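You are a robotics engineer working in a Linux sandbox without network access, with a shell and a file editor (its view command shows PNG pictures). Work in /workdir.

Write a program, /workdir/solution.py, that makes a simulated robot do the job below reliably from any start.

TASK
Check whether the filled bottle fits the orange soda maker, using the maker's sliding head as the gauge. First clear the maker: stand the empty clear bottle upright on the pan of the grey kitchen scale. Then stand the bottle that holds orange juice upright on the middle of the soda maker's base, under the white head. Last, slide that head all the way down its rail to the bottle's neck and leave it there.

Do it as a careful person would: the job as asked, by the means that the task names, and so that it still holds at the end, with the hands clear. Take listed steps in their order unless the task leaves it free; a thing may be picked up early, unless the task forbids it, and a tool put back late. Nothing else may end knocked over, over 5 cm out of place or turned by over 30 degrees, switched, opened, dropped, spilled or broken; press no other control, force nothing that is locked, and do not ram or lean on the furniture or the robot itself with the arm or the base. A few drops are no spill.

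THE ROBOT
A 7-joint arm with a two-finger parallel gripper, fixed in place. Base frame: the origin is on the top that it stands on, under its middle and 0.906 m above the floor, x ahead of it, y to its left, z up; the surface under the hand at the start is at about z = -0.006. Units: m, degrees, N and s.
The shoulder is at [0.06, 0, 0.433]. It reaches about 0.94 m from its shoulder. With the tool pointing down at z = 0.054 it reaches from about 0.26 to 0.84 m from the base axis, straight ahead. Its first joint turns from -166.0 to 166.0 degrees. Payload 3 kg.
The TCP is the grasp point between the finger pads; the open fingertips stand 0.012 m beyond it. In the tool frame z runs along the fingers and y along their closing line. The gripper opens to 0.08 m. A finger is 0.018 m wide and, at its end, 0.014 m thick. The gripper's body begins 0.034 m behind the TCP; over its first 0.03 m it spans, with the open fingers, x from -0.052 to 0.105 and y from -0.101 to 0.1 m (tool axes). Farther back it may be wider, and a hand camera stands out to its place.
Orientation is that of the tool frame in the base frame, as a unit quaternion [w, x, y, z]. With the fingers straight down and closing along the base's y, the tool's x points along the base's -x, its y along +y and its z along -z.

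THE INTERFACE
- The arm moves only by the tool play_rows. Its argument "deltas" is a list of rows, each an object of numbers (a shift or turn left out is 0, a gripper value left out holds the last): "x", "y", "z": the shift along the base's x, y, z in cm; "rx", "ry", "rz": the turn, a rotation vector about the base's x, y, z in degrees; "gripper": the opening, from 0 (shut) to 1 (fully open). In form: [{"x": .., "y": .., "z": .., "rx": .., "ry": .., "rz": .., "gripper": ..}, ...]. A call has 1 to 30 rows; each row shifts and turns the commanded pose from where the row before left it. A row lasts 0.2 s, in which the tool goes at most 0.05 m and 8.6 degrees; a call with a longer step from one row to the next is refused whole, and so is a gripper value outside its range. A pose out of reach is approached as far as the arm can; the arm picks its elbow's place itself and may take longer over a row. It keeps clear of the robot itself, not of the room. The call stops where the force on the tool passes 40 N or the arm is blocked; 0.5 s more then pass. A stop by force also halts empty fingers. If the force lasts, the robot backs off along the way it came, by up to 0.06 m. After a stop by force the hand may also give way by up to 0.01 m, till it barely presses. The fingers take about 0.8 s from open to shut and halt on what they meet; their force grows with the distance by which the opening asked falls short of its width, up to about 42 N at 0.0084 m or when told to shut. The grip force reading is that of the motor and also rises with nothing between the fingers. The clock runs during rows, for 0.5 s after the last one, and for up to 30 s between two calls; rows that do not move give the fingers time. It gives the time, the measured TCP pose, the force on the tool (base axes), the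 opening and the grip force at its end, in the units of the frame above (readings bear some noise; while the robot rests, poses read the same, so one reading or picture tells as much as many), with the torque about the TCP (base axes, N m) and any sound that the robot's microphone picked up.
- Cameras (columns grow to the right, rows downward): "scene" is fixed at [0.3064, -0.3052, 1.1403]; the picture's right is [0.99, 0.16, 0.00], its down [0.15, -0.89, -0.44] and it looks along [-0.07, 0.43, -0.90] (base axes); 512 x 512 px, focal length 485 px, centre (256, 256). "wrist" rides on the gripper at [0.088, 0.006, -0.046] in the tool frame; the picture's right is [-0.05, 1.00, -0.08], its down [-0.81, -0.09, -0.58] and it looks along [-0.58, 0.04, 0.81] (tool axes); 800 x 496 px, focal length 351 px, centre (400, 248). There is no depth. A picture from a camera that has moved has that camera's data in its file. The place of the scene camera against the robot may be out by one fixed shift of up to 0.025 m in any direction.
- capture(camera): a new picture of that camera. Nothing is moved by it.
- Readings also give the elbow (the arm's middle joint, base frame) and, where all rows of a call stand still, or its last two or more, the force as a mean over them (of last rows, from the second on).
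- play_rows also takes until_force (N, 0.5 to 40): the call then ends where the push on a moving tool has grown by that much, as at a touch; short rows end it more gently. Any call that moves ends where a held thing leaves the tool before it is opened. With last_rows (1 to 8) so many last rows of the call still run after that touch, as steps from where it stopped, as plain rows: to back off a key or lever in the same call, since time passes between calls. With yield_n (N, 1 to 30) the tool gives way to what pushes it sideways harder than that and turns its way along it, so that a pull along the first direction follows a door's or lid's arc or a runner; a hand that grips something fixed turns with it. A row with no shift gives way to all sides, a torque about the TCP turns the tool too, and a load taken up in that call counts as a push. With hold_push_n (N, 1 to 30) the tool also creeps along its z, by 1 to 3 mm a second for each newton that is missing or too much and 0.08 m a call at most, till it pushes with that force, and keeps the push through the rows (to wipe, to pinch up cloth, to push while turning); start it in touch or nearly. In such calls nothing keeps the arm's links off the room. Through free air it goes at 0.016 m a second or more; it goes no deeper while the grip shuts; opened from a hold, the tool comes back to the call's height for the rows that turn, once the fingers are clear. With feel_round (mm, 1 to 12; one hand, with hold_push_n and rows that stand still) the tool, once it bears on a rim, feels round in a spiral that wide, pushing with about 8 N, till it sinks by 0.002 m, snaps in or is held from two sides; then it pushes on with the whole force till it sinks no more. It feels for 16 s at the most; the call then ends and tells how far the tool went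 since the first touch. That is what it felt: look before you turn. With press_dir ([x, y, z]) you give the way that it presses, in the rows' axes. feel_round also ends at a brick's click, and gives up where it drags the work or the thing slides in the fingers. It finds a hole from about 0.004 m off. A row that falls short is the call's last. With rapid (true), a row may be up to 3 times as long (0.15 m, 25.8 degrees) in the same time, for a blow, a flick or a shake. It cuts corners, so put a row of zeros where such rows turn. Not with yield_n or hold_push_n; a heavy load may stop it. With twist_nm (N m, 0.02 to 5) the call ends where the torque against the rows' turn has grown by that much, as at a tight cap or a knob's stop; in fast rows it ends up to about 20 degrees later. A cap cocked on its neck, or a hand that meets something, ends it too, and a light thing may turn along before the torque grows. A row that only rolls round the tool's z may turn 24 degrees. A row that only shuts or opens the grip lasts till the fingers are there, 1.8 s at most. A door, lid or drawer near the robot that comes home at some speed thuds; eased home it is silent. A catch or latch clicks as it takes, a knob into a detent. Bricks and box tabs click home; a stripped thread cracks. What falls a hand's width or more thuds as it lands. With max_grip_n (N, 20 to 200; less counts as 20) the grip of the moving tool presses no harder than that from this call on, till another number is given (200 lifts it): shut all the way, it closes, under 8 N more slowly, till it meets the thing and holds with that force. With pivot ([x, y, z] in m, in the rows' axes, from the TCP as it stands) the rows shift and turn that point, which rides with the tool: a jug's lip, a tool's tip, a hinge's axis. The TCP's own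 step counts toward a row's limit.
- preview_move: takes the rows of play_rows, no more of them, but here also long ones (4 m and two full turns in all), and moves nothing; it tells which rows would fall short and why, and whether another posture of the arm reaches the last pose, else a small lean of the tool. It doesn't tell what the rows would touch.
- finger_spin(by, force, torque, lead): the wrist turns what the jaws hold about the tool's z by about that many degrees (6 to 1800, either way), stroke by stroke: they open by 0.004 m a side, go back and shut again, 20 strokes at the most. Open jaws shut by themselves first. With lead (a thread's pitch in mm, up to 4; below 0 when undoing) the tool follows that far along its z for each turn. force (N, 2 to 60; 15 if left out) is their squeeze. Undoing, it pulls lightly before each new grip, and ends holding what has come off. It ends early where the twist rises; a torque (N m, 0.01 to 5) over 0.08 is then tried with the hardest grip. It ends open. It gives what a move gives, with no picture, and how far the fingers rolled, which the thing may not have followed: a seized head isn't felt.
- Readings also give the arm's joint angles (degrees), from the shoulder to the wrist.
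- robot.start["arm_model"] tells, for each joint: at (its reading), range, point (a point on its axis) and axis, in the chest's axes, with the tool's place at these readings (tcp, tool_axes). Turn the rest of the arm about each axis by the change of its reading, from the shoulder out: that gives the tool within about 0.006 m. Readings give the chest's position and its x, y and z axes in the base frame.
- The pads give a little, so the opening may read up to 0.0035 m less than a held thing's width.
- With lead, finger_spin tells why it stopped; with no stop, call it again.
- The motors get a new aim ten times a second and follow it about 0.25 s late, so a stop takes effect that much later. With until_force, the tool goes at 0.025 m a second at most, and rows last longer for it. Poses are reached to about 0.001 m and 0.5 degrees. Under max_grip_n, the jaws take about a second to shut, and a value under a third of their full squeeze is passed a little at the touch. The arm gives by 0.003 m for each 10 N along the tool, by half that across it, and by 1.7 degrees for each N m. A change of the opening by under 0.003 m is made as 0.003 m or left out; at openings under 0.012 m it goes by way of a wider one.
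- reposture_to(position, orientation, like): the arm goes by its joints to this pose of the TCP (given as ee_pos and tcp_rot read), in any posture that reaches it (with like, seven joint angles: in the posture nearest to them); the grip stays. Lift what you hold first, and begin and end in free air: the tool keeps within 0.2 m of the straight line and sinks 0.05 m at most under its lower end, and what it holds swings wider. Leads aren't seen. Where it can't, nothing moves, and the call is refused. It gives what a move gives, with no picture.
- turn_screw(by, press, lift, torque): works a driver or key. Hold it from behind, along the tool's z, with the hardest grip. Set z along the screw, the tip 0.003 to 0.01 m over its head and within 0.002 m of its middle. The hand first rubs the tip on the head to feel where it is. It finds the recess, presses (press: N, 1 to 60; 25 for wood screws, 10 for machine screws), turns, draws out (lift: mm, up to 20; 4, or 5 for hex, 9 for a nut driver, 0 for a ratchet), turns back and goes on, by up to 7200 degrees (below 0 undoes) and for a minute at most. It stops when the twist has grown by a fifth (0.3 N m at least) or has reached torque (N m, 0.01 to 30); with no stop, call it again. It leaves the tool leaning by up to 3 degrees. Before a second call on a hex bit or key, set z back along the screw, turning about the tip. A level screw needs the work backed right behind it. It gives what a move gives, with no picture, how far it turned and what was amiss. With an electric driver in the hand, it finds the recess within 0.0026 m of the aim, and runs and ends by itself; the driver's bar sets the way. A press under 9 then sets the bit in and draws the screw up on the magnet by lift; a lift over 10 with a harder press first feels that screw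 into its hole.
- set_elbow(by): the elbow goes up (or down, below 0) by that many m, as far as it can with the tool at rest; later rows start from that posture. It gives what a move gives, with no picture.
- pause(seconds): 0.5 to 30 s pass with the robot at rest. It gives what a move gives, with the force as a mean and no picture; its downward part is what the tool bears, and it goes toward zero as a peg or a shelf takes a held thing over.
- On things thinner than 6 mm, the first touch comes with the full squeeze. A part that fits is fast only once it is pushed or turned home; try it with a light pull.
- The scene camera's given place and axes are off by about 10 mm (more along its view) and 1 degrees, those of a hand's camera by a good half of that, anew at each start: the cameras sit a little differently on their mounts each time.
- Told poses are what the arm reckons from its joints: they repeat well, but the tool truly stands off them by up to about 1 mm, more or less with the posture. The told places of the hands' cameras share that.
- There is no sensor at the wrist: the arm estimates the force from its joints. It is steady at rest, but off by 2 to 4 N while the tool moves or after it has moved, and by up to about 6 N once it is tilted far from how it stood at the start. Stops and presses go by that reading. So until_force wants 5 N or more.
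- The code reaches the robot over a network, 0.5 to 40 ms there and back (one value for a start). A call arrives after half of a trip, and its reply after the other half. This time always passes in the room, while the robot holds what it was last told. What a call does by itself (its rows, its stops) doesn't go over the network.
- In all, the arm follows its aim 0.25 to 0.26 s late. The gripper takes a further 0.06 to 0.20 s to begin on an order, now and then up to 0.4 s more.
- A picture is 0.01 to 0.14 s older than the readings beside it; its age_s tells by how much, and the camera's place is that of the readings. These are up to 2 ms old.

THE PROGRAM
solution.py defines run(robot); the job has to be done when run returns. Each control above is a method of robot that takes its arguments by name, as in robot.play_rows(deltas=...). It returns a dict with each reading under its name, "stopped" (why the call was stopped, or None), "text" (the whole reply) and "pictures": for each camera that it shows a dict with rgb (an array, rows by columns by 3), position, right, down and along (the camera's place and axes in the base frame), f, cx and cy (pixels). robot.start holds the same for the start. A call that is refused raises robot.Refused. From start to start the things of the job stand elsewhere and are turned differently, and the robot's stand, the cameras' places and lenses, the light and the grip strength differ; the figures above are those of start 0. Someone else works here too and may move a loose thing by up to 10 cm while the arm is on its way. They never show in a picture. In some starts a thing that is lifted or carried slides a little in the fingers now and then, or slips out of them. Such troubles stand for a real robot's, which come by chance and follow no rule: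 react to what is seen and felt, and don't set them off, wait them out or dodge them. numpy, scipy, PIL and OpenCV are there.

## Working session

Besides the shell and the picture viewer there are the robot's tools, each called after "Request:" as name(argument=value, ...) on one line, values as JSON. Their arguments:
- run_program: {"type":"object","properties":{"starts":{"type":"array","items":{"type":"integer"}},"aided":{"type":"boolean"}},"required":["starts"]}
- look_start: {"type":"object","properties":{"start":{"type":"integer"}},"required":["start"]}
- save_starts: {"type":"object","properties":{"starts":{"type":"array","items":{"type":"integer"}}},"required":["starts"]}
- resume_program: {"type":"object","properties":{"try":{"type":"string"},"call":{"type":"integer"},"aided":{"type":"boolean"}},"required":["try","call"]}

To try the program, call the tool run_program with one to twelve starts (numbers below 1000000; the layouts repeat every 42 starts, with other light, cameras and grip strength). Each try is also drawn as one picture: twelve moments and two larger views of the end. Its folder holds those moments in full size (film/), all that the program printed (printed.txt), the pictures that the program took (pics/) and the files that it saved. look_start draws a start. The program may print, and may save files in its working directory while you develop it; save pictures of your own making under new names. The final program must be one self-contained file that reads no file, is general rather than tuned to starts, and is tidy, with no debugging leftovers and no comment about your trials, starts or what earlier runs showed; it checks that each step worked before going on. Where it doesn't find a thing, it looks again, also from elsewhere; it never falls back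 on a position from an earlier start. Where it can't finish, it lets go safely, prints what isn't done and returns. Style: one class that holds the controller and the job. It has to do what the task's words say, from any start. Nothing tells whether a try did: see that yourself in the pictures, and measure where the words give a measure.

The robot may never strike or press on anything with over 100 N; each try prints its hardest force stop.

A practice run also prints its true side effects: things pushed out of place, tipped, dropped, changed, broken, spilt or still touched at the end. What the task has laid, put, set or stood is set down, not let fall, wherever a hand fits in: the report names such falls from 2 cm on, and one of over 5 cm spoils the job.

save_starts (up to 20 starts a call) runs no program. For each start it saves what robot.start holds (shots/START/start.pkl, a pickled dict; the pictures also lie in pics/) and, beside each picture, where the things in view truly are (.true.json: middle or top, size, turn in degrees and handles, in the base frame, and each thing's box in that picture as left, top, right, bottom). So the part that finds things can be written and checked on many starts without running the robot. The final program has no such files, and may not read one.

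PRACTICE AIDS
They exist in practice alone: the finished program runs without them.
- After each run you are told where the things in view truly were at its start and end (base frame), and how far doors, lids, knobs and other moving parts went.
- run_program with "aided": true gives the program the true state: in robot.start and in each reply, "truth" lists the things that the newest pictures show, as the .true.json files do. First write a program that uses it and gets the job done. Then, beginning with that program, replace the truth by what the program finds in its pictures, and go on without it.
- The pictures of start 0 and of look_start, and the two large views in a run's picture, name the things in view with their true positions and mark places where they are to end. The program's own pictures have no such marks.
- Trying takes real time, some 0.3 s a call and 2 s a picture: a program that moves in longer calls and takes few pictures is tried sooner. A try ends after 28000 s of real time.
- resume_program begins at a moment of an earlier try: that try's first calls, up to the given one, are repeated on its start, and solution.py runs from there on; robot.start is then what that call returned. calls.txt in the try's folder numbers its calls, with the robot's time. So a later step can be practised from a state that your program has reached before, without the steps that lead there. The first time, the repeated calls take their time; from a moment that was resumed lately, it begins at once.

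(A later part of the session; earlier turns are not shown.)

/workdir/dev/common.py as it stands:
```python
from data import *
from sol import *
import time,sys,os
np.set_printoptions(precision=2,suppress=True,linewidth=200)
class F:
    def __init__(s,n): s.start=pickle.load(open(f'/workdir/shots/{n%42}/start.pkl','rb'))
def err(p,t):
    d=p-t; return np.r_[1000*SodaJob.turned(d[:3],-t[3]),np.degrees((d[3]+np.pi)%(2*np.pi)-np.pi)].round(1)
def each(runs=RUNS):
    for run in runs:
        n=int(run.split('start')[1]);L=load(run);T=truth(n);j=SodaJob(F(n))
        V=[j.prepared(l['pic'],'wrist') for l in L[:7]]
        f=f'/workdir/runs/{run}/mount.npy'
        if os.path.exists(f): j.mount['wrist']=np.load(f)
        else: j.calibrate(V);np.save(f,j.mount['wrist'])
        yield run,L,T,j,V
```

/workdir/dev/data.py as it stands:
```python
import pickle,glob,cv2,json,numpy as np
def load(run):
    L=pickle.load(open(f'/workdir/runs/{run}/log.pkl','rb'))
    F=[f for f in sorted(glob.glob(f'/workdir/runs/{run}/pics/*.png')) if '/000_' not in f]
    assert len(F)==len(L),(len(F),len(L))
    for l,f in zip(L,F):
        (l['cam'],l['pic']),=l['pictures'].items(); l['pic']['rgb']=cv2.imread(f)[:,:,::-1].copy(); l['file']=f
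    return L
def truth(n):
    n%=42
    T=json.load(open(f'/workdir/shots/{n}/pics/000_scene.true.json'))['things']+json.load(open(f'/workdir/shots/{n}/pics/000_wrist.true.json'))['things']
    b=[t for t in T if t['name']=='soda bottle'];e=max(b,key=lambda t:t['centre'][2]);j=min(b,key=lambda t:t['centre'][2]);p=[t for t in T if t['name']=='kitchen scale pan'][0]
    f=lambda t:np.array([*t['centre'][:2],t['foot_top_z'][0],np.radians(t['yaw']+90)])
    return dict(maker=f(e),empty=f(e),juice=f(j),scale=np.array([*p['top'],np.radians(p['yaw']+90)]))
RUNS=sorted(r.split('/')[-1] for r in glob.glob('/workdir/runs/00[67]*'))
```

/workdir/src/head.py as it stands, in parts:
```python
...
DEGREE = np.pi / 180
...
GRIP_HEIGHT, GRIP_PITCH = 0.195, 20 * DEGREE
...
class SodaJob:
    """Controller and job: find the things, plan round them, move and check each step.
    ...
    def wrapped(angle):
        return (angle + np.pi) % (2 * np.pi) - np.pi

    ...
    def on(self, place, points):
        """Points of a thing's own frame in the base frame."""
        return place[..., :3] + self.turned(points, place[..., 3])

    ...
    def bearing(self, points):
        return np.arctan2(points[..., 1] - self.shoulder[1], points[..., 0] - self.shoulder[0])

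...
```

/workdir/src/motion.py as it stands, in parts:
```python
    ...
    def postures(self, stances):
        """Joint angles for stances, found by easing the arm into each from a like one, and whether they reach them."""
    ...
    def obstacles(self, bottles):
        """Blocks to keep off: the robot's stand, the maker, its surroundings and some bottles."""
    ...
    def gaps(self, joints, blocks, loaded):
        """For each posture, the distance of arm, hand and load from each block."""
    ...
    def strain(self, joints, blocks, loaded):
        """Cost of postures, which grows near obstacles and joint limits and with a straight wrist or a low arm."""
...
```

```bash
cd /workdir/dev && cat > c1.py <<'E'
from common import *
names=['col','plate','pole','mcol','head','noz','wall','mixer','bowl','lever','churn','far']
def show(j,S):
    q,ok=j.postures(S);B=j.obstacles(());G=j.gaps(q,B,0);c=j.strain(q,B,0)
    for s,a,o,g,k in zip(S,q,ok,G,c): print(f'  d {np.degrees(j.wrapped(s[3]-j.bearing(s))):.0f} z {s[2]:.2f}',np.degrees(a).round().astype(int),'' if o else '!',f'{k:.0f}',' '.join(f'{n} {1000*x:.0f}' for n,x in zip(names,g) if x<.03))
if __name__=='__main__':
  j=SodaJob(F(1));T=truth(1);j.places=T
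  m=T['maker'];print('maker');show(j,np.array([[*j.on(m,p),m[3]+3*DEGREE,GRIP_PITCH,s*DEGREE] for s in(-45,-15,15,45) for p in((0,0,.195),(-.085,0,.226),(-.11,0,.33))]))
  m=T['scale'];print('scale',m);show(j,np.array([[*j.on(m,p),j.bearing(m)+d*DEGREE,GRIP_PITCH,s*DEGREE] for d in(-70,-100) for s in(-45,0,45) for p in((0,0,.195),(0,0,.33))]))
  m=T['maker'];p=j.on(m,(-.2,-.25,.33));print('mid',p);show(j,np.array([[*p,j.bearing(p)+d*DEGREE,GRIP_PITCH,s*DEGREE] for d in(-40,-70,-100) for s in(-30,0,30)]))
E
python c1.py
```

```text
maker
  d -46 z 0.21 [  94   37  -45  129 -101   39 -196]  6 head 16 bowl 17
  d -54 z 0.24 [ 105   26  -45  138  -93   48 -203]  3 
  d -56 z 0.34 [ 109    2  -45  143  -91   62 -218]  13787 
  d -46 z 0.21 [  65   28  -15  130 -108   54 -201]  8 head 16 bowl 17
  d -54 z 0.24 [  75   19  -15  138  -99   60 -204]  4 
  d -56 z 0.34 [  79    2  -15  143  -92   64 -218]  13842 
  d -46 z 0.21 [  35   27   15  131 -114   65 -205]  10 head 16 bowl 17
  d -54 z 0.24 [  46   19   15  139 -103   68 -205]  5 
  d -56 z 0.34 [  49    2   15  143  -92   64 -218]  13897 
  d -46 z 0.21 [   6   36   45  133 -123   79 -211]  2637 head 16 bowl 17
  d -54 z 0.24 [  16   25   45  139 -109   79 -208]  291 
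  d -56 z 0.34 [  19    2   45  143  -93   65 -218]  13991 
scale [ 0.27 -0.23  0.02  0.09]
  d -70 z 0.21 [  32   15  -45  160  -69   63 -193]  30 churn 12 far -14
  d -70 z 0.35 [  33  -27  -45  165  -75   98 -208]  540 
  d -70 z 0.21 [ -15   11    0  160  -75   72 -190]  30 churn 12 far -14
  d -70 z 0.35 [ -13  -20    0  166  -67   81 -213]  5244 
  d -70 z 0.21 [ -62   16   45  159  -80   82 -188]  30 churn 12 far -14
  d -70 z 0.35 [ -57  -28   45  168  -56   65 -221]  22454 col 23
  d -100 z 0.21 [  28   25  -45  148  -36   69 -204]  131 churn -2 far -44
  d -100 z 0.35 [  28   -6  -45  148  -49   97 -204]  5 
  d -100 z 0.21 [ -20   18    0  146  -49   80 -193]  127 churn -2 far -44
  d -100 z 0.35 [ -17   -4    0  149  -47   94 -207]  64 
  d -100 z 0.21 [ -66   26   45  144  -59   94 -185]  127 churn -2 far -44
  d -100 z 0.35 [ -62   -7   45  149  -44   91 -209]  1088 
mid [0.26 0.14 0.34]
  d -40 z 0.34 [ 93 -78 -30 197 -97  96 121]  73418 col -106
  d -40 z 0.34 [ 77 -74   0 197 -77  73 120]  74003 col -106
  d -40 z 0.34 [ 69 -79  30 200 -49  57 111]  85176 col -104
  d -70 z 0.34 [ 108  -34  -30  173  -66  100 -206]  379 col 10
  d -70 z 0.34 [  79  -30    0  174  -59   87 -212]  5015 col 7
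  d -70 z 0.34 [  51  -35   30  176  -50   74 -220]  22276 col 5
  d -100 z 0.34 [ 100  -14  -30  157  -45  100 -200]  1 
  d -100 z 0.34 [  70  -13    0  158  -42   96 -204]  4 
  d -100 z 0.34 [  40  -15   30  159  -38   91 -208]  534 
```

```bash
cd /workdir && cat src/head.py && cat src/motion.py
```

```text
"""Clear the soda maker, stand the juice bottle in it and slide its head down."""

from itertools import combinations
from types import SimpleNamespace

import cv2
import numpy as np
from scipy.ndimage import map_coordinates
from scipy.optimize import least_squares
from scipy.sparse.csgraph import dijkstra
from scipy.spatial.transform import Rotation
from scipy.stats import qmc

UP = np.array([0.0, 0.0, 1.0])
DEGREE = np.pi / 180

# Sizes in m. The maker's frame has its origin where a bottle stands and x toward the column;
# the scale's has its origin on the middle of the pan and x away from the display.
BOTTLES = ("empty", "juice")
BOTTLE_HEIGHT, BOTTLE_RADIUS, NECK_RADIUS = 0.206, 0.04, 0.0215
BOTTLE_PROFILE = ((0.13, 0.185), (BOTTLE_RADIUS, NECK_RADIUS))
BASE_THICKNESS, BASE_HALF_WIDTH = 0.016, 0.065
COLUMN_X, COLUMN_RADIUS = 0.125, 0.044
HEAD_BOTTOM, HEAD_TOP, HEAD_TRAVEL = 0.283, 0.319, 0.075
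SCALE_THICKNESS, SCALE_HALF_WIDTH, SCALE_FRONT, SCALE_BACK = 0.018, 0.085, -0.128, 0.092

# Spots of each thing, in its own frame, and the colour cue that they show.
PATCHES = {
    "maker": [("paint", [(COLUMN_X, 0, z) for z in np.linspace(0.05, 0.33, 8)]),
              ("paint", [(x, y, 0) for x in (-0.05, 0, 0.05) for y in (-0.05, 0.05)]),
              ("white", [(x, 0, 0.3) for x in (-0.01, 0.02, 0.05)])],
    "head": [("white", [(x, y, HEAD_TOP) for x in (-0.02, 0.02, 0.06) for y in (-0.02, 0.02)]),
             ("white", [(-0.035, y, HEAD_BOTTOM + 0.012) for y in (-0.02, 0.02)])],
    "scale": [("grey", [(x, y, 0) for x in (-0.11, -0.05, 0.01, 0.07) for y in (-0.065, 0, 0.065)]),
              ("wood", [(x, y, -SCALE_THICKNESS) for x in (-0.08, 0.04) for y in (-0.11, 0.11)]
               + [(x, 0, -SCALE_THICKNESS) for x in (-0.15, 0.115)])],
    "juice": [("juice", [(x, y, z) for x in (-0.018, 0.018) for y in (-0.018, 0.018) for z in (0.02, 0.075)])],
    "empty": []}
# The least likeness of edges and of colours at which a thing counts as seen.
SEEN = {"maker": (0.33, 0.4), "head": (0.2, 0.3), "scale": (0.35, 0.5), "juice": (0.42, 0.3), "empty": (0.42, 0)}

# A bottle is taken by its neck with the fingers this far below level, so that the hand fits under the head.
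GRIP_HEIGHT, GRIP_PITCH = 0.195, 20 * DEGREE
APPROACH = 0.09
LIFT = 0.01
CLUTTER_HEIGHT = 0.15
SAFE_GAP = 0.035
MAP_CELL, MAP_CORNER, MAP_SHAPE = 0.004, np.array([-0.6, -0.9]), (190, 310)

# Spheres that cover the hand with the last link, and a held bottle: x, y, z in the tool frame, and radius.
HAND_SPHERES = np.array(
    [(0, y, z, r) for y in (-0.08, -0.04, 0, 0.04, 0.08) for z, r in ((-0.054, 0.022), (-0.08, 0.028))]
    + [(0, y, -0.008, 0.014) for y in (-0.05, 0.05)]
    + [(0.093, 0, -0.054, 0.022), (0.06, 0, -0.08, 0.014), (-0.034, 0, -0.08, 0.024),
       (0.04, -0.04, -0.125, 0.03), (0, 0, -0.145, 0.047), (0, 0, -0.2, 0.05), (0, 0, -0.25, 0.055)])
LOAD_SPHERES = np.array([(depth * np.cos(GRIP_PITCH), 0, depth * np.sin(GRIP_PITCH), radius) for depth, radius in
                         ((0.005, 0.025), (0.045, 0.035), (0.085, 0.043), (0.13, 0.043), (0.175, 0.045))])

# Kinds of posture: the hand hanging down, and the hand reaching in from the side with the wrist above it.
HANGING = np.radians([0, 0, 0, 120, 0, 60, 0])
REACHING = np.radians([0, 22, 0, 138, -95, 65, -195])
# Turns of the joints that raise the hand.
RAISING = np.array([0, -0.8, 0, -0.3, 0, -0.5, 0])
# How much a turn of each joint moves the hand, for comparing ways.
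LEVERAGE = np.array([1, 1, 0.8, 0.8, 0.5, 0.5, 0.3])


class SodaJob:
    """Controller and job: find the things, plan round them, move and check each step.

    A place is x, y, z and yaw. A stance is the TCP's x, y and z, the azimuth and downward pitch of the fingers,
    and the angle of the third joint, which swings the elbow.
    """

    def __init__(self, robot):
        self.robot = robot
        self.now = robot.start
        self.arm = {key: np.array(value, float) for key, value in robot.start["arm_model"].items()}
        self.chest = np.array(robot.start["chest position"])
        self.shoulder = self.chest + self.arm["point"][1]
        self.random = np.random.default_rng(0)
        self.mount = np.zeros(6)
        self.tints = None
        self.places = {}
        self.clutter_map = None
        self.held = None
        self.head_down = False

    # ------------------------------------------------------------------ geometry

    @property
    def position(self):
        return np.array(self.now["ee_pos"])

    @property
    def rotation(self):
        w, x, y, z = self.now["tcp_rot"]
        return Rotation.from_quat([x, y, z, w]).as_matrix()

    @property
    def joints(self):
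        return np.radians(self.now["joint angles"])

    @property
    def worktop(self):
        return self.places["maker"][2] - BASE_THICKNESS

    @staticmethod
    def wrapped(angle):
        return (angle + np.pi) % (2 * np.pi) - np.pi

    @staticmethod
    def heading(angle):
        return np.stack([np.cos(angle), np.sin(angle), np.zeros_like(angle)], -1)

    @staticmethod
    def turned(points, yaw):
        """Points turned about the vertical."""
        x, y, z = np.moveaxis(np.asarray(points, float), -1, 0)
        cos, sin = np.cos(yaw), np.sin(yaw)
        return np.stack(np.broadcast_arrays(cos * x - sin * y, sin * x + cos * y, z), -1)

    def on(self, place, points):
        """Points of a thing's own frame in the base frame."""
        return place[..., :3] + self.turned(points, place[..., 3])

    def seen_from(self, name, points):
        """Points of the base frame in a thing's own frame."""
        return self.turned(points[..., :3] - self.places[name][:3], -self.places[name][3])

    def bearing(self, points):
        return np.arctan2(points[..., 1] - self.shoulder[1], points[..., 0] - self.shoulder[0])

    def tool(self, azimuth, pitch):
        """Tool orientation: fingers along an azimuth, pitched down, closing level, camera underneath."""
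        ahead, cos, sin = self.heading(azimuth), np.cos(pitch)[..., None], np.sin(pitch)[..., None]
        z, x = ahead * cos - UP * sin, -ahead * sin - UP * cos
        return np.stack([x, np.cross(z, x), z], -1)

    def level(self, points):
        """Height of what a bottle would stand on at some points."""
        x, y, _ = self.seen_from("maker", points).T
        rise = BASE_THICKNESS * (np.maximum(abs(x), abs(y)) < BASE_HALF_WIDTH)
        x, y, _ = self.seen_from("scale", points).T
        return self.worktop + rise + SCALE_THICKNESS * ((SCALE_FRONT < x) & (x < SCALE_BACK) & (abs(y) < SCALE_HALF_WIDTH))

    # ------------------------------------------------------------------ planning

    def forward(self, joints):
        """TCP, tool orientation, and each joint's point and axis, for a batch of postures."""
        turn = np.tile(np.eye(3), (len(joints), 1, 1))
        shift = np.tile(self.chest, (len(joints), 1))
        points, axes = [], []
        for angle, point, axis in zip((joints - np.radians(self.arm["at"])).T, self.arm["point"], self.arm["axis"]):
            points.append(turn @ point + shift)
            axes.append(turn @ axis)
            turn = turn @ Rotation.from_rotvec(np.outer(angle, axis)).as_matrix()
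            shift = points[-1] - turn @ point
        return turn @ self.arm["tcp"] + shift, turn @ self.arm["tool_axes"].T, np.array(points), np.array(axes)

    def postures(self, stances):
        """Joint angles for stances, found by easing the arm into each from a like one, and whether they reach them."""
        joints = np.where(stances[:, 4:5] < 45 * DEGREE, REACHING, HANGING)
        joints[:, 0] += self.bearing(stances) - self.bearing(self.stances(joints))
        change = stances - self.stances(joints)
        change[:, 3] = self.wrapped(change[:, 3])
        for rest in np.linspace(0.875, -0.5, 12).clip(0):
            aim = stances - rest * change
            joints[:, 2] = aim[:, 5]
            tcp, tool, points, axes = self.forward(joints)
            miss = np.hstack([aim[:, :3] - tcp, 0.15 * np.cross(tool, self.tool(aim[:, 3], aim[:, 4]), axis=1).sum(2)])
            slopes = np.concatenate([np.cross(axes, tcp - points), 0.3 * axes], 2).transpose(1, 0, 2)
            slopes[:, 2] = 0
            step = (slopes @ np.linalg.solve(slopes.transpose(0, 2, 1) @ slopes + 1e-4 * np.eye(6), miss[..., None]))[..., 0]
            joints += step / (abs(step).max(1, keepdims=True) / 0.6).clip(1)
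        middle = np.radians(self.arm["range"].mean(1))
        return middle + self.wrapped(joints - middle), np.linalg.norm(miss, axis=1) < 0.001

    def stances(self, joints):
        tcp, tool, _, _ = self.forward(joints)
        x, y, z = tool.T
        return np.column_stack([tcp, np.arctan2(-y[0], y[1]), np.arctan2(-z[2], -x[2]), joints[:, 2]])

    def block(self, place, x, y, length, width, radius, bottom, top, weight=30):
        """An upright rounded block in a thing's frame: middle, half sides, rounding, heights and cost of touching it."""
        middle = self.on(place, (x, y, 0))
        return [*middle[:2], place[3], length, width, radius, middle[2] + bottom, middle[2] + top, weight]

    def bottle_blocks(self, place):
        return [self.block(place, 0, 0, 0, 0, BOTTLE_RADIUS, -1, 0.15),
                self.block(place, 0, 0, 0, 0, NECK_RADIUS + 0.002, -1, BOTTLE_HEIGHT)]

    def obstacles(self, bottles):
        """Blocks to keep off: the robot's stand, the maker, its surroundings and some bottles."""
        base = np.zeros(4)
        blocks = [self.block(base, *self.shoulder[:2], 0, 0, 0.1, -1, self.shoulder[2] + 0.08),
                  self.block(base, -0.03, 0.03, 0.18, 0.17, 0, -1, 0.1, 3),
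                  self.block(base, -0.16, 0.16, 0, 0, 0.05, -1, 2)]
        if "maker" not in self.places:
            return blocks + [self.block(base, 0, 0, 2, 2, 0, -1, 0.43, 10)]
        maker = self.places["maker"]
        blocks += [self.block(maker, COLUMN_X, 0, 0, 0, COLUMN_RADIUS, -1, 0.35),
                   self.block(maker, 0.021, 0, 0.046, 0.023, 0.01, HEAD_BOTTOM - HEAD_TRAVEL * self.head_down, HEAD_TOP),
                   self.block(maker, 0, 0, 0, 0, 0.004, 0.25, HEAD_TOP)]
        # Room is left for the wall behind the maker and for the row of appliances that it stands in.
        blocks += [self.block(maker, *room, 10) for room in (
            (0.7, 0, 0.5, 2, 0, -1, 2), (0.1, 0.29, 0.26, 0.1, 0.05, -1, 0.35), (-0.08, 0.2, 0.03, 0, 0.115, -1, 0.175),
            (0.2, -0.2, 0.19, 0.02, 0.035, -1, 0.42), (0.15, -0.38, 0.16, 0.03, 0.06, -1, 0.2),
            (0.25, -0.8, 0.24, 0.2, 0.03, -1, 0.25))]
        return blocks + [block for name in bottles if name in self.places and name != self.held
                         for block in self.bottle_blocks(self.places[name])]

    def gaps(self, joints, blocks, loaded):
        """For each posture, the distance of arm, hand and load from each block."""
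        tcp, tool, points, axes = self.forward(joints)
        spheres = np.vstack([HAND_SPHERES, LOAD_SPHERES]) if loaded else HAND_SPHERES
        elbow, wrist = points[3], points[5]
        links = np.stack([elbow, (elbow + wrist) / 2, wrist + 0.05 * axes[5], wrist - 0.05 * axes[5]], 1)
        centres = np.concatenate([links, tcp[:, None] + spheres[:, :3] @ tool.transpose(0, 2, 1)], 1).astype(np.float32)
        radii = np.r_[0.08, 0.075, 0.065, 0.065, spheres[:, 3]].astype(np.float32)
        x, y, yaw, length, width, radius, bottom, top, _ = np.array(blocks, np.float32).T
        dx, dy, z = centres[..., :1] - x, centres[..., 1:2] - y, centres[..., 2:]

        def outside(a, b):
            return np.sqrt(a.clip(0) ** 2 + b.clip(0) ** 2) + np.maximum(a, b).clip(None, 0)

        level = outside(abs(dx * np.cos(yaw) + dy * np.sin(yaw)) - length,
                        abs(dy * np.cos(yaw) - dx * np.sin(yaw)) - width) - radius
        return (outside(level, np.maximum(bottom - z, z - top)) - radii[:, None]).min(1)

    def strain(self, joints, blocks, loaded):
        """Cost of postures, which grows near obstacles and joint limits and with a straight wrist or a low arm."""
        near = (1 - self.gaps(joints, blocks, loaded) / SAFE_GAP).clip(0) ** 3 @ np.array(blocks)[:, -1]
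        low, high = self.arm["range"].T
        margin = np.minimum(np.degrees(joints) - low, high - np.degrees(joints))
        points = self.forward(joints)[2]
        cramped = np.column_stack([(15 - margin) / 5, 10 * (3 - margin), (30 - np.degrees(joints[:, 5])) / 10,
                                   (0.27 - points[5][:, 2]) / 0.03, (0.45 - points[3][:, 2]) / 0.05])
        return near + (cramped.clip(0) ** 2).sum(1) + 0.3 * joints[:, 2] ** 2

    def easiest(self, choices, dislike=0, bottles=BOTTLES, loaded=False):
        """Of some series of stances without the elbow's swing, the least strained one with its best swing."""
        swings = np.radians(np.arange(-30, 61, 15))
        stances = np.array([[[(*stance, swing) for stance in series] for series in choices] for swing in swings])
        joints, reached = self.postures(stances.reshape(-1, 6))
        costs = np.where(reached, self.strain(joints, self.obstacles(bottles), loaded), np.inf)
        costs = costs.reshape(stances.shape[:3]).mean(2) + dislike
        if costs.min() > 300:
            raise RuntimeError("the hand has no room to get there")
        return stances[np.unravel_index(costs.argmin(), costs.shape)]

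    def efforts(self, starts, ends, lowest):
        """Cost of straight moves between postures; the TCP is to stay above `lowest` and a held bottle upright."""
        lengths = np.linalg.norm((ends - starts) * LEVERAGE, axis=1)
        counts = (lengths / 0.07).astype(int) + 2
        move = np.repeat(np.arange(len(counts)), counts)
        part = np.concatenate([(np.arange(count) + 0.5) / count for count in counts])
        joints = starts[move] + part[:, None] * (ends - starts)[move]
        tcp, tool, _, _ = self.forward(joints)
        costs = 1 + self.strain(joints, self.obstacles(BOTTLES), self.held) + ((lowest - tcp[:, 2]).clip(0) / 0.008) ** 2
        if self.held:
            costs += (((tool @ self.tool(0, GRIP_PITCH)[2] - UP) / (6 * DEGREE)) ** 2).sum(1)
        return 0.15 + lengths * np.bincount(move, costs) / counts, lengths

    def route(self, goal):
        """A cheap way to a posture: the shortest path through random postures near the best way so far."""
        way = np.array([self.joints, goal])
        lowest = self.forward(way)[0][:, 2].min()
        for count, spread, rise in ((0, 0, 0), (20, 0.1, 0.5), (20, 0.2, 0.1), (16, 0.08, 0), (16, 0.03, 0)):
            marks = self.random.uniform(0, len(way) - 1, count)
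            near = np.stack([np.interp(marks, np.arange(len(way)), column) for column in way.T], 1)
            near = self.random.normal(near + self.random.uniform(0, rise, (count, 1)) * RAISING, spread / LEVERAGE)
            if self.held and count:
                upright = self.stances(near)
                upright[:, 2], upright[:, 4] = upright[:, 2].clip(lowest), GRIP_PITCH
                near = self.postures(upright)[0]
            joints = np.vstack([way, near])
            first, second = np.triu_indices(len(joints), 1)
            graph = np.zeros((len(joints), len(joints)))
            graph[first, second], lengths = self.efforts(joints[first], joints[second], lowest)
            costs, previous = dijkstra(graph, directed=False, indices=0, return_predecessors=True)
            path = [len(way) - 1]
            while path[0]:
                path.insert(0, previous[path[0]])
            way = joints[path]
            if not count and costs[1] < 0.5 + 1.4 * lengths[0]:
                break
        return way

    # ------------------------------------------------------------------ moving

    def check_grip(self):
        """Tell whether the hand is as it should be: empty, or still shut on a bottle's neck."""
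        return not self.held or abs(self.now["grip_width"] - 2 * NECK_RADIUS) < 0.006

    def follow(self, path):
        """Go along a path of postures by the joints; tell whether a held bottle stayed in the hand."""
        blocks = [block for block in self.obstacles(BOTTLES) if block[-1] > 10]
        gaps = self.gaps(np.concatenate(np.linspace(path[:-1], path[1:], 25, axis=1)), blocks, self.held)
        if (gaps.min(0) < gaps[[0, -1]].min(0).clip(None, 0.005) - 0.005).any():
            raise RuntimeError("there is no free way for the arm")
        for start, end in zip(path[:-1], path[1:]):
            legs = np.linspace(start, end, int(abs((end - start) * LEVERAGE).max() / 0.9) + 2)[1:]
            for joints, tcp, tool in zip(legs, *self.forward(legs)[:2]):
                self.now = self.robot.reposture_to(position=tcp.tolist(), like=np.degrees(joints).tolist(),
                                                   orientation=np.roll(Rotation.from_matrix(tool).as_quat(), 1).tolist())
                if not self.check_grip():
                    return False
                if np.linalg.norm(self.position - tcp) > 0.02:
                    raise RuntimeError("the arm was stopped on its way")
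        return True

    def travel(self, stance, roll=0):
        """Go round the obstacles to a stance, with the hand rolled from it by some angle."""
        return self.follow(self.route(self.postures(stance[None])[0][0] + (0, 0, 0, 0, 0, 0, roll)))

    def glide(self, position, step=0.005, touch=12):
        """Shift the tool in a straight line until it touches something; tell whether it arrived with its load."""
        shift = position[:3] - self.position
        count = min(int(np.linalg.norm(shift) / step) + 1, 30)
        row = dict(zip("xyz", (100 * shift / count).tolist()))
        self.now = self.robot.play_rows(deltas=[row] * count, until_force=touch)
        return np.linalg.norm(self.position - position[:3]) < 0.004 and self.check_grip()

    def jaws(self, opening):
        self.now = self.robot.play_rows(deltas=[{"gripper": opening}, {}, {}])
```

```bash
cd /workdir && cat src/job.py && cat dev/sim.py dev/simall.sh dev/c1.py build.sh
```

```text
    # ------------------------------------------------------------------ finding things

    def find(self, name, views, guess, spread):
        """Note where a thing is if the views show it near a guess; tell whether they do."""
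        place = self.search(name, views, guess, spread)
        others = [self.places[other] for other in BOTTLES if other in self.places and other != name]
        if name in BOTTLES and any(np.linalg.norm((place - other)[:2]) < BOTTLE_RADIUS for other in others):
            return False
        if (self.likeness(name, place[None], views)[:, 0] < SEEN[name]).any():
            return False
        self.places[name] = place
        return True

    def track(self, name, views):
        """Find a thing again where it was, or else round there."""
        turn = 0 if name in BOTTLES else 1
        return any(self.find(name, views, self.places[name], spread)
                   for spread in ((0.012, 0.012, 0, 0.05 * turn), (0.13, 0.13, 0, 0.6 * turn)))

    def look_from(self, position, azimuth, pitch):
        """A view from the stance next to the given one in which the arm has room."""
        shifts = [(rise, turn) for rise in (0, 0.03, 0.08, 0.15) for turn in (0, -0.2, 0.2, -0.4, 0.4)]
        self.travel(self.easiest([[(*position + rise * UP, azimuth + turn, pitch * DEGREE)] for rise, turn in shifts],
                                 np.abs(shifts) @ (15, 2))[0])
        return self.look()

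    def look_at(self, place, azimuth, height):
        return self.look_from(place[:3] + height * UP - 0.1 * self.heading(azimuth), azimuth, 100)

    def peek(self, stance):
        """A view down on a bottle from a drawn-back grip stance, with the hand rolled so that its camera is on top."""
        self.travel(stance, np.pi)
        return self.look()

    def look_round(self, bearings, radius=0.38):
        """Views from high above the worktop, the camera turned differently in each."""
        return [self.look_from(self.shoulder * (1, 1, 0) + radius * self.heading(bearing) + 0.52 * UP,
                               bearing + 0.3 * (-1) ** index, 110) for index, bearing in enumerate(np.radians(bearings))]

    def look_at_maker(self):
        maker = self.places["maker"]
        return [self.look_from(self.on(maker, point), maker[3] + azimuth * DEGREE, pitch) for point, azimuth, pitch in
                (((-0.1, -0.16, 0.46), 65, 88), ((-0.16, -0.04, 0.36), 15, 80), ((-0.14, 0.04, 0.42), -45, 100))]

    def seek(self, name, views):
        """Find a thing afresh in the views, or else by looking from several sides."""
        place = self.places[name]
        for side, height in ((-0.7, 0.36), (0.3, 0.36), (-1.6, 0.4), (-0.3, 0.5), (None, None)):
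            if self.track(name, views):
                return
            if side is not None:
                views = [self.look_at(place, self.bearing(place) + side, height)]
        raise RuntimeError(f"the {name} {'bottle is not seen standing' if name in BOTTLES else 'is not seen'}")

    def survey(self):
        """Calibrate the hand's camera, find the maker, the scale and both bottles, and map the worktop."""
        for bearings, radius in (((65, 20, -25, -70), 0.38), ((-100, -55, -5, 40, 85), 0.45), ((80, 40, 0, -40, -85), 0.33)):
            views = self.look_round(bearings, radius)
            self.calibrate(views)
            if not self.find("maker", views, np.array([0.35, 0, BASE_THICKNESS - 0.005, 0]), (0.55, 0.85, 0, np.pi)):
                continue
            views += self.look_at_maker()
            self.calibrate(views)
            if not self.find("maker", views, self.places["maker"], (0.02, 0.02, 0.016, 0.1)):
                continue
            maker = self.places["maker"]
            # The scale's display faces the worktop's front, as the maker does.
            in_reach = np.array([0.3, 0, self.worktop + SCALE_THICKNESS, maker[3]])
            if (self.find("scale", views, in_reach, (0.45, 0.6, 0, np.pi / 2))
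                    and (self.find("empty", views, maker, (0.03, 0.03, 0, 0)) or self.find("empty", views, maker, (0.12, 0.12, 0, 0)))
                    and self.find("juice", views, maker, (0.5, 0.5, 0, 0))):
                self.map_clutter(views)
                return
        raise RuntimeError("the maker, the scale and the two bottles were not all found")

    def map_clutter(self, views):
        """Note, for each spot round the maker, how much of a bottle's footprint there is not bare worktop."""
        cells = np.moveaxis(np.indices(MAP_SHAPE), 0, -1) * MAP_CELL + MAP_CORNER
        points = self.on(self.places["maker"], np.dstack([cells, np.full(MAP_SHAPE, -BASE_THICKNESS)]))
        tints, inside = map(np.array, zip(*(self.sample(view.tint, self.project(view, points)) for view in views)))
        strength, hue = (np.ma.median(np.ma.array(part, mask=~inside), 0).filled(0) for part in (tints.real, tints.imag))
        covered = (np.hypot((strength - 1.02) / 0.25, (hue + 0.015) / 0.12) - 0.6).clip(0, 1)
        covered[np.linalg.norm(points - self.places["juice"][:3], axis=2) < BOTTLE_RADIUS + 0.01] = 0
        footprint = cv2.getStructuringElement(cv2.MORPH_ELLIPSE, (25, 25))
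        self.clutter_map = cv2.GaussianBlur(cv2.filter2D(covered, -1, footprint / footprint.sum()), (0, 0), 1)

    def clutter(self, points):
        cells = (self.seen_from("maker", points)[:, :2] - MAP_CORNER) / MAP_CELL
        return map_coordinates(self.clutter_map, cells.T, order=1, cval=1)

    # ------------------------------------------------------------------ handling bottles

    def in_maker(self, foot):
        x, y, _ = self.seen_from("maker", foot)
        return x > -0.09 and abs(y) < 0.09

    def porch(self, foot):
        """Where the lifted bottle's foot has open air above it: over its spot, or over bare worktop before the maker."""
        if not self.in_maker(foot):
            return foot[:3] + LIFT * UP
        shifts = np.array([(x, y, 0) for x in (-0.012, 0, 0.012) for y in (-0.03, -0.015, 0)])
        spots = self.on(self.places["maker"], shifts + (-0.11, 0, LIFT))
        return spots[np.argmin(self.clutter(spots) + 3 * np.linalg.norm(shifts, axis=1))]

    def grip_stances(self, foot, bottles):
        """Stances for taking or leaving a bottle on a spot: drawn back, at the neck, on the porch and high above it."""
        neck, porch = foot[:3] + GRIP_HEIGHT * UP, self.porch(foot) + GRIP_HEIGHT * UP
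        high = (*porch[:2], self.worktop + CLUTTER_HEIGHT + GRIP_HEIGHT)
        turns = np.radians(np.arange(-130, -9, 4))
        choices = [[(*point, azimuth, GRIP_PITCH) for point in (neck - APPROACH * self.tool(azimuth, GRIP_PITCH)[:, 2], neck, porch, high)]
                   for azimuth in self.bearing(foot) + turns]
        return self.easiest(choices, (turns + 1.15) ** 2, bottles)

    def pick(self, name, stances):
        """Take a bottle by its neck and lift it; tell whether it is held. Gives up if anything is seen to have moved."""
        before = dict(self.places)

        def unmoved():
            return all(np.linalg.norm((self.places[thing] - before[thing])[:3]) < 0.015 for thing in before)

        views = [self.look_at(self.places[name], stances[0, 3], 0.34)]
        self.seek(name, views)
        self.track("juice" if name == "empty" else "maker", views)
        if not unmoved():
            return False
        views.append(self.peek(stances[0]))
        self.seek(name, views[1:])
        if not unmoved():
            return False
        self.find(name, views, self.places[name], (0.004, 0.004, 0, 0))
        back, neck = stances[:2] + np.r_[(self.places[name] - before[name])[:3], 0, 0, 0]
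        self.travel(back)
        if self.glide(neck):
            self.jaws(0)
            self.held = name
            if self.check_grip() and self.glide(neck[:3] + LIFT * UP):
                return True
        self.let_go()
        return False

    def carry(self, origin, target):
        """Take the held bottle from the grip stances of one spot to just above another; tell whether it is still held."""
        (_, _, start, start_high), (_, neck, end, end_high) = origin, target
        if self.in_maker(self.position):
            self.slide(start)
        line = np.linspace(start, end, int(np.linalg.norm((end - start)[:3]) / 0.06 + abs(end[3] - start[3]) / 0.5) + 2)
        line[:, 2] = line[:, 2].max()
        track = np.linspace(start, end, 30)[:, :3]
        clutter = self.clutter(track)
        other = self.places["juice" if self.held == "empty" else "empty"]
        if clutter.max() < clutter[[0, -1]].min() + 0.2 and np.linalg.norm(track[:, :2] - other[:2], axis=1).min() > 0.095:
            arrived = self.check_grip() and self.follow(np.vstack([self.joints, self.postures(line)[0]]))
        else:
            arrived = self.slide(start_high) and self.travel(end_high) and self.slide(end)
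        return arrived and self.slide(neck[:3] + LIFT * UP)

    def slide(self, position):
        """Move the held bottle in a straight line; tell whether it is still held."""
        if self.check_grip() and not self.glide(position) and self.check_grip() and not self.glide(position) and self.check_grip():
            raise RuntimeError("the carried bottle or the hand met something")
        return self.check_grip()

    def set_down(self):
        """Lower the held bottle until it bears on something."""
        lowest = np.r_[self.position[:2], self.worktop + GRIP_HEIGHT - 0.012]
        for _ in range(4):
            height = self.position[2]
            self.glide(lowest, step=0.002, touch=7)
            if not self.check_grip() or min(height - self.position[2], self.position[2] - GRIP_HEIGHT - self.level(self.position)) < 0.003:
                return

    def let_go(self):
        """Open the fingers and draw them back."""
        if self.held:
            self.places[self.held] = np.r_[self.position[:2], self.level(self.position), 0]
            if self.check_grip():
                self.jaws(0.6)
        self.jaws(1)
        self.held = None
        self.glide(self.position - APPROACH * self.rotation[:, 2])

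    def transfer(self, name, origin, spot):
        """Move a bottle from where the given grip stances take it to a spot; give views of it where it was left."""
        target = self.grip_stances(spot, set(BOTTLES) - {name})
        if not self.pick(name, origin):
            return []
        if self.carry(origin, target):
            self.set_down()
        self.let_go()
        views = [self.peek(self.stances(self.joints[None])[0])]
        self.seek(name, views)
        return views

    # ------------------------------------------------------------------ the job

    def clear_maker(self):
        """Stand the empty bottle on the scale, first setting the juice aside if it is in the hand's way."""
        stances = self.grip_stances(self.places["empty"], ())
        sweep = self.postures(np.concatenate(np.linspace(stances[:-1], stances[1:], 5)))[0]

        def room(place):
            return self.gaps(sweep, self.bottle_blocks(place), True).min()

        juice = self.places["juice"]
        if room(juice) < 0.012:
            spots = self.on(self.places["maker"], [(x, y, -BASE_THICKNESS) for x in np.arange(-0.3, -0.06, 0.008)
                                                   for y in np.arange(-0.3, -0.1, 0.008)])
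            spots = spots[np.argsort(self.clutter(spots) + 0.3 * np.linalg.norm(spots - juice[:3], axis=1))]
            spot = next((spot for spot in spots[self.clutter(spots) < 0.3] if room(np.r_[spot, 0]) > 0.022), None)
            if spot is None:
                raise RuntimeError("the juice bottle is in the way and there is no room beside it")
            self.transfer("juice", self.grip_stances(juice, ["empty"]), spot)
            return
        if self.transfer("empty", stances, self.places["scale"]):
            self.inspect_scale()

    def inspect_scale(self):
        views = [self.look_at(self.places["scale"], self.bearing(self.places["scale"]) - 1.2, 0.36)]
        for name in ("scale", "empty"):
            self.seek(name, views)

    def load_maker(self):
        """Stand the juice bottle under the head and measure where it stands on the base."""
        if self.transfer("juice", self.grip_stances(self.places["juice"], ["empty"]), self.places["maker"]):
            views = self.look_at_maker()
            for name in ("maker", "juice"):
                self.seek(name, views)

    def lower_head(self):
        """Push the head down to its stop with the shut fingers, and see whether it stays there."""
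        maker = self.places["maker"]
        touch = self.on(maker, (0, 0, HEAD_TOP + 0.012))
        above, stop = touch + 0.04 * UP, touch - HEAD_TRAVEL * UP
        self.travel(self.easiest([[(*above, maker[3], np.pi / 2)]])[0])
        self.jaws(0)
        self.glide(stop + 0.008 * UP, touch=32)
        self.glide(stop - 0.014 * UP, step=0.001, touch=10)
        self.glide(above, touch=40)
        self.jaws(1)
        views = [self.look_from(self.on(maker, (-0.12, -0.04, 0.38)), maker[3] + 25 * DEGREE, 80)]
        self.head_down = self.find("head", views, maker - (0, 0, 0.04, 0), (0, 0, 0.05, 0)) and maker[2] - self.places["head"][2] > HEAD_TRAVEL - 0.01

    def undone(self):
        """The steps still to do, in their order."""
        def off(name, support):
            known = name in self.places and support in self.places
            return abs(self.seen_from(support, self.places[name])).max() if known else np.inf

        steps = [(off("empty", "scale") < 0.03, self.clear_maker, "stand the empty bottle on the scale"),
                 (off("juice", "maker") < 0.007, self.load_maker, "stand the juice bottle on the maker's base"),
                 (self.head_down, self.lower_head, "slide the maker's head down")]
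        return [(step, words) for done, step, words in steps if not done]

    def work(self):
        self.survey()
        for _ in range(14):
            if not self.undone():
                break
            self.undone()[0][0]()
        print("undone:", [words for _, words in self.undone()])
"""kinematic offline run of the job with perception replaced by truth"""
from common import *
class Rob:
    class Refused(Exception):pass
    def __init__(s,n): s.start=pickle.load(open(f'/workdir/shots/{n}/start.pkl','rb'));s.w=.08;s.n=0;s.rep=[]
    def state(s,q):
        j=s.j;t,R,_,_=j.forward(q[None]);return {'ee_pos':t[0],'tcp_rot':np.roll(Rotation.from_matrix(R[0]).as_quat(),1),'joint angles':np.degrees(q),'grip_width':s.w,'force':[0,0,0],'stopped':None}
    def mon(s,q,rows):
        j=s.j;Q=np.linspace(j.joints,q,15);lo,hi=j.arm['range'].T;s.lim=min(s.lim,np.minimum(np.degrees(Q)-lo,hi-np.degrees(Q)).min())
        B=j.obstacles(());names=['col','plate','pole']+(['air'] if len(B)==4 else['mcol','head','noz','wall','mixer','bowl','lever','churn','far'])
        for b in BOTTLES:
            if b in j.places and b!=j.held and not(rows and np.linalg.norm(j.forward(Q)[0][:,:2]-j.places[b][:2],axis=1).min()<.01): B=B+j.bottle_blocks(j.places[b]);names+=[b,b]
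        for n,g in zip(names,j.gaps(Q,B,j.held).min(0)):
            if not(s.w==0 and n in('head','noz')): s.g[n]=min(s.g.get(n,1),g)
        if j.held: s.tilt=max(s.tilt,np.degrees(np.arccos((j.forward(Q)[1]@j.tool(0,GRIP_PITCH)[2])[:,2].clip(-1,1))).max())
    def reposture_to(s,position,orientation,like): s.n+=1;s.mon(np.radians(like),0);return s.state(np.radians(like))
    def play_rows(s,deltas,**k):
        j=s.j
        if 'gripper' in deltas[0]:
            s.w=.08*deltas[0]['gripper']
            if s.w==0 and j.stances(j.joints[None])[0][4]<1:s.w=.043
            if j.held and s.w>.045: j.T[j.held]=j.places[j.held].copy()
            return s.state(j.joints)
        st=j.stances(j.joints[None])[0];st[:3]+=sum(np.array([d.get(a,0) for a in 'xyz']) for d in deltas)/100
        if j.held: st[2]=max(st[2],j.level(st[:3])+GRIP_HEIGHT)
        if s.w==0: st[2]=max(st[2],j.places['maker'][2]+.256)
        q=j.postures(st[None])[0][0];s.mon(q,1);return s.state(q)
class J(SodaJob):
    def look(s): return 1
    def calibrate(s,v): pass
    def find(s,name,*a): s.places[name]=s.T[name].copy();return True
    def map_clutter(s,v): s.clutter_map=np.zeros(MAP_SHAPE);s.clutter_map[:,:140]=1;s.clutter_map[:105]=1
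    def grip_stances(s,foot,b):
        r=super().grip_stances(foot,b);s.robot.rep.append(f"{np.degrees(s.wrapped(r[0,3]-s.places['maker'][3])):.0f}/{np.degrees(r[0,5]):.0f}/{s.strain(s.postures(r)[0],s.obstacles(b),False).mean():.0f}");return r
def one(n,move=None):
    r=Rob(n);j=J(r);r.j=j;j.T=truth(n);j.T['head']=j.T['maker']-(0,0,.075,0);r.g={};r.tilt=0;r.lim=99;t=time.time()
    if move: move(j)
    import io,contextlib
    o=io.StringIO()
    with contextlib.redirect_stdout(o):
        try: j.work()
        except RuntimeError as e: print('FAIL',e)
    print(n,f'{time.time()-t:.0f}s legs {r.n} tilt {r.tilt:.0f} lim {r.lim:.0f}',' '.join(r.rep),'|',' '.join(f'{k} {1000*g:.0f}' for k,g in r.g.items() if g<.018),o.getvalue().strip().replace('undone: []',''),flush=True)
if __name__=='__main__':
    for n in map(int,sys.argv[1:]): one(n)
sh /workdir/build.sh; cd /workdir/dev; export OMP_NUM_THREADS=1 OPENBLAS_NUM_THREADS=1; (python sim.py $(seq 0 14) > o1.txt 2>&1 & python sim.py $(seq 15 29) > o2.txt 2>&1; wait); cat o1.txt o2.txt
from common import *
names=['col','plate','pole','mcol','head','noz','wall','mixer','bowl','lever','churn','far']
def show(j,S):
    q,ok=j.postures(S);B=j.obstacles(());G=j.gaps(q,B,0);c=j.strain(q,B,0)
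    for s,a,o,g,k in zip(S,q,ok,G,c): print(f'  d {np.degrees(j.wrapped(s[3]-j.bearing(s))):.0f} z {s[2]:.2f}',np.degrees(a).round().astype(int),'' if o else '!',f'{k:.0f}',' '.join(f'{n} {1000*x:.0f}' for n,x in zip(names,g) if x<.03))
if __name__=='__main__':
  j=SodaJob(F(1));T=truth(1);j.places=T
  m=T['maker'];print('maker');show(j,np.array([[*j.on(m,p),m[3]+3*DEGREE,GRIP_PITCH,s*DEGREE] for s in(-45,-15,15,45) for p in((0,0,.195),(-.085,0,.226),(-.11,0,.33))]))
  m=T['scale'];print('scale',m);show(j,np.array([[*j.on(m,p),j.bearing(m)+d*DEGREE,GRIP_PITCH,s*DEGREE] for d in(-70,-100) for s in(-45,0,45) for p in((0,0,.195),(0,0,.33))]))
  m=T['maker'];p=j.on(m,(-.2,-.25,.33));print('mid',p);show(j,np.array([[*p,j.bearing(p)+d*DEGREE,GRIP_PITCH,s*DEGREE] for d in(-40,-70,-100) for s in(-30,0,30)]))
cd /workdir; cat src/head.py src/motion.py src/vision.py src/job.py > dev/sol.py; cat dev/sol.py src/spy.py src/devrun.py > solution.py
```

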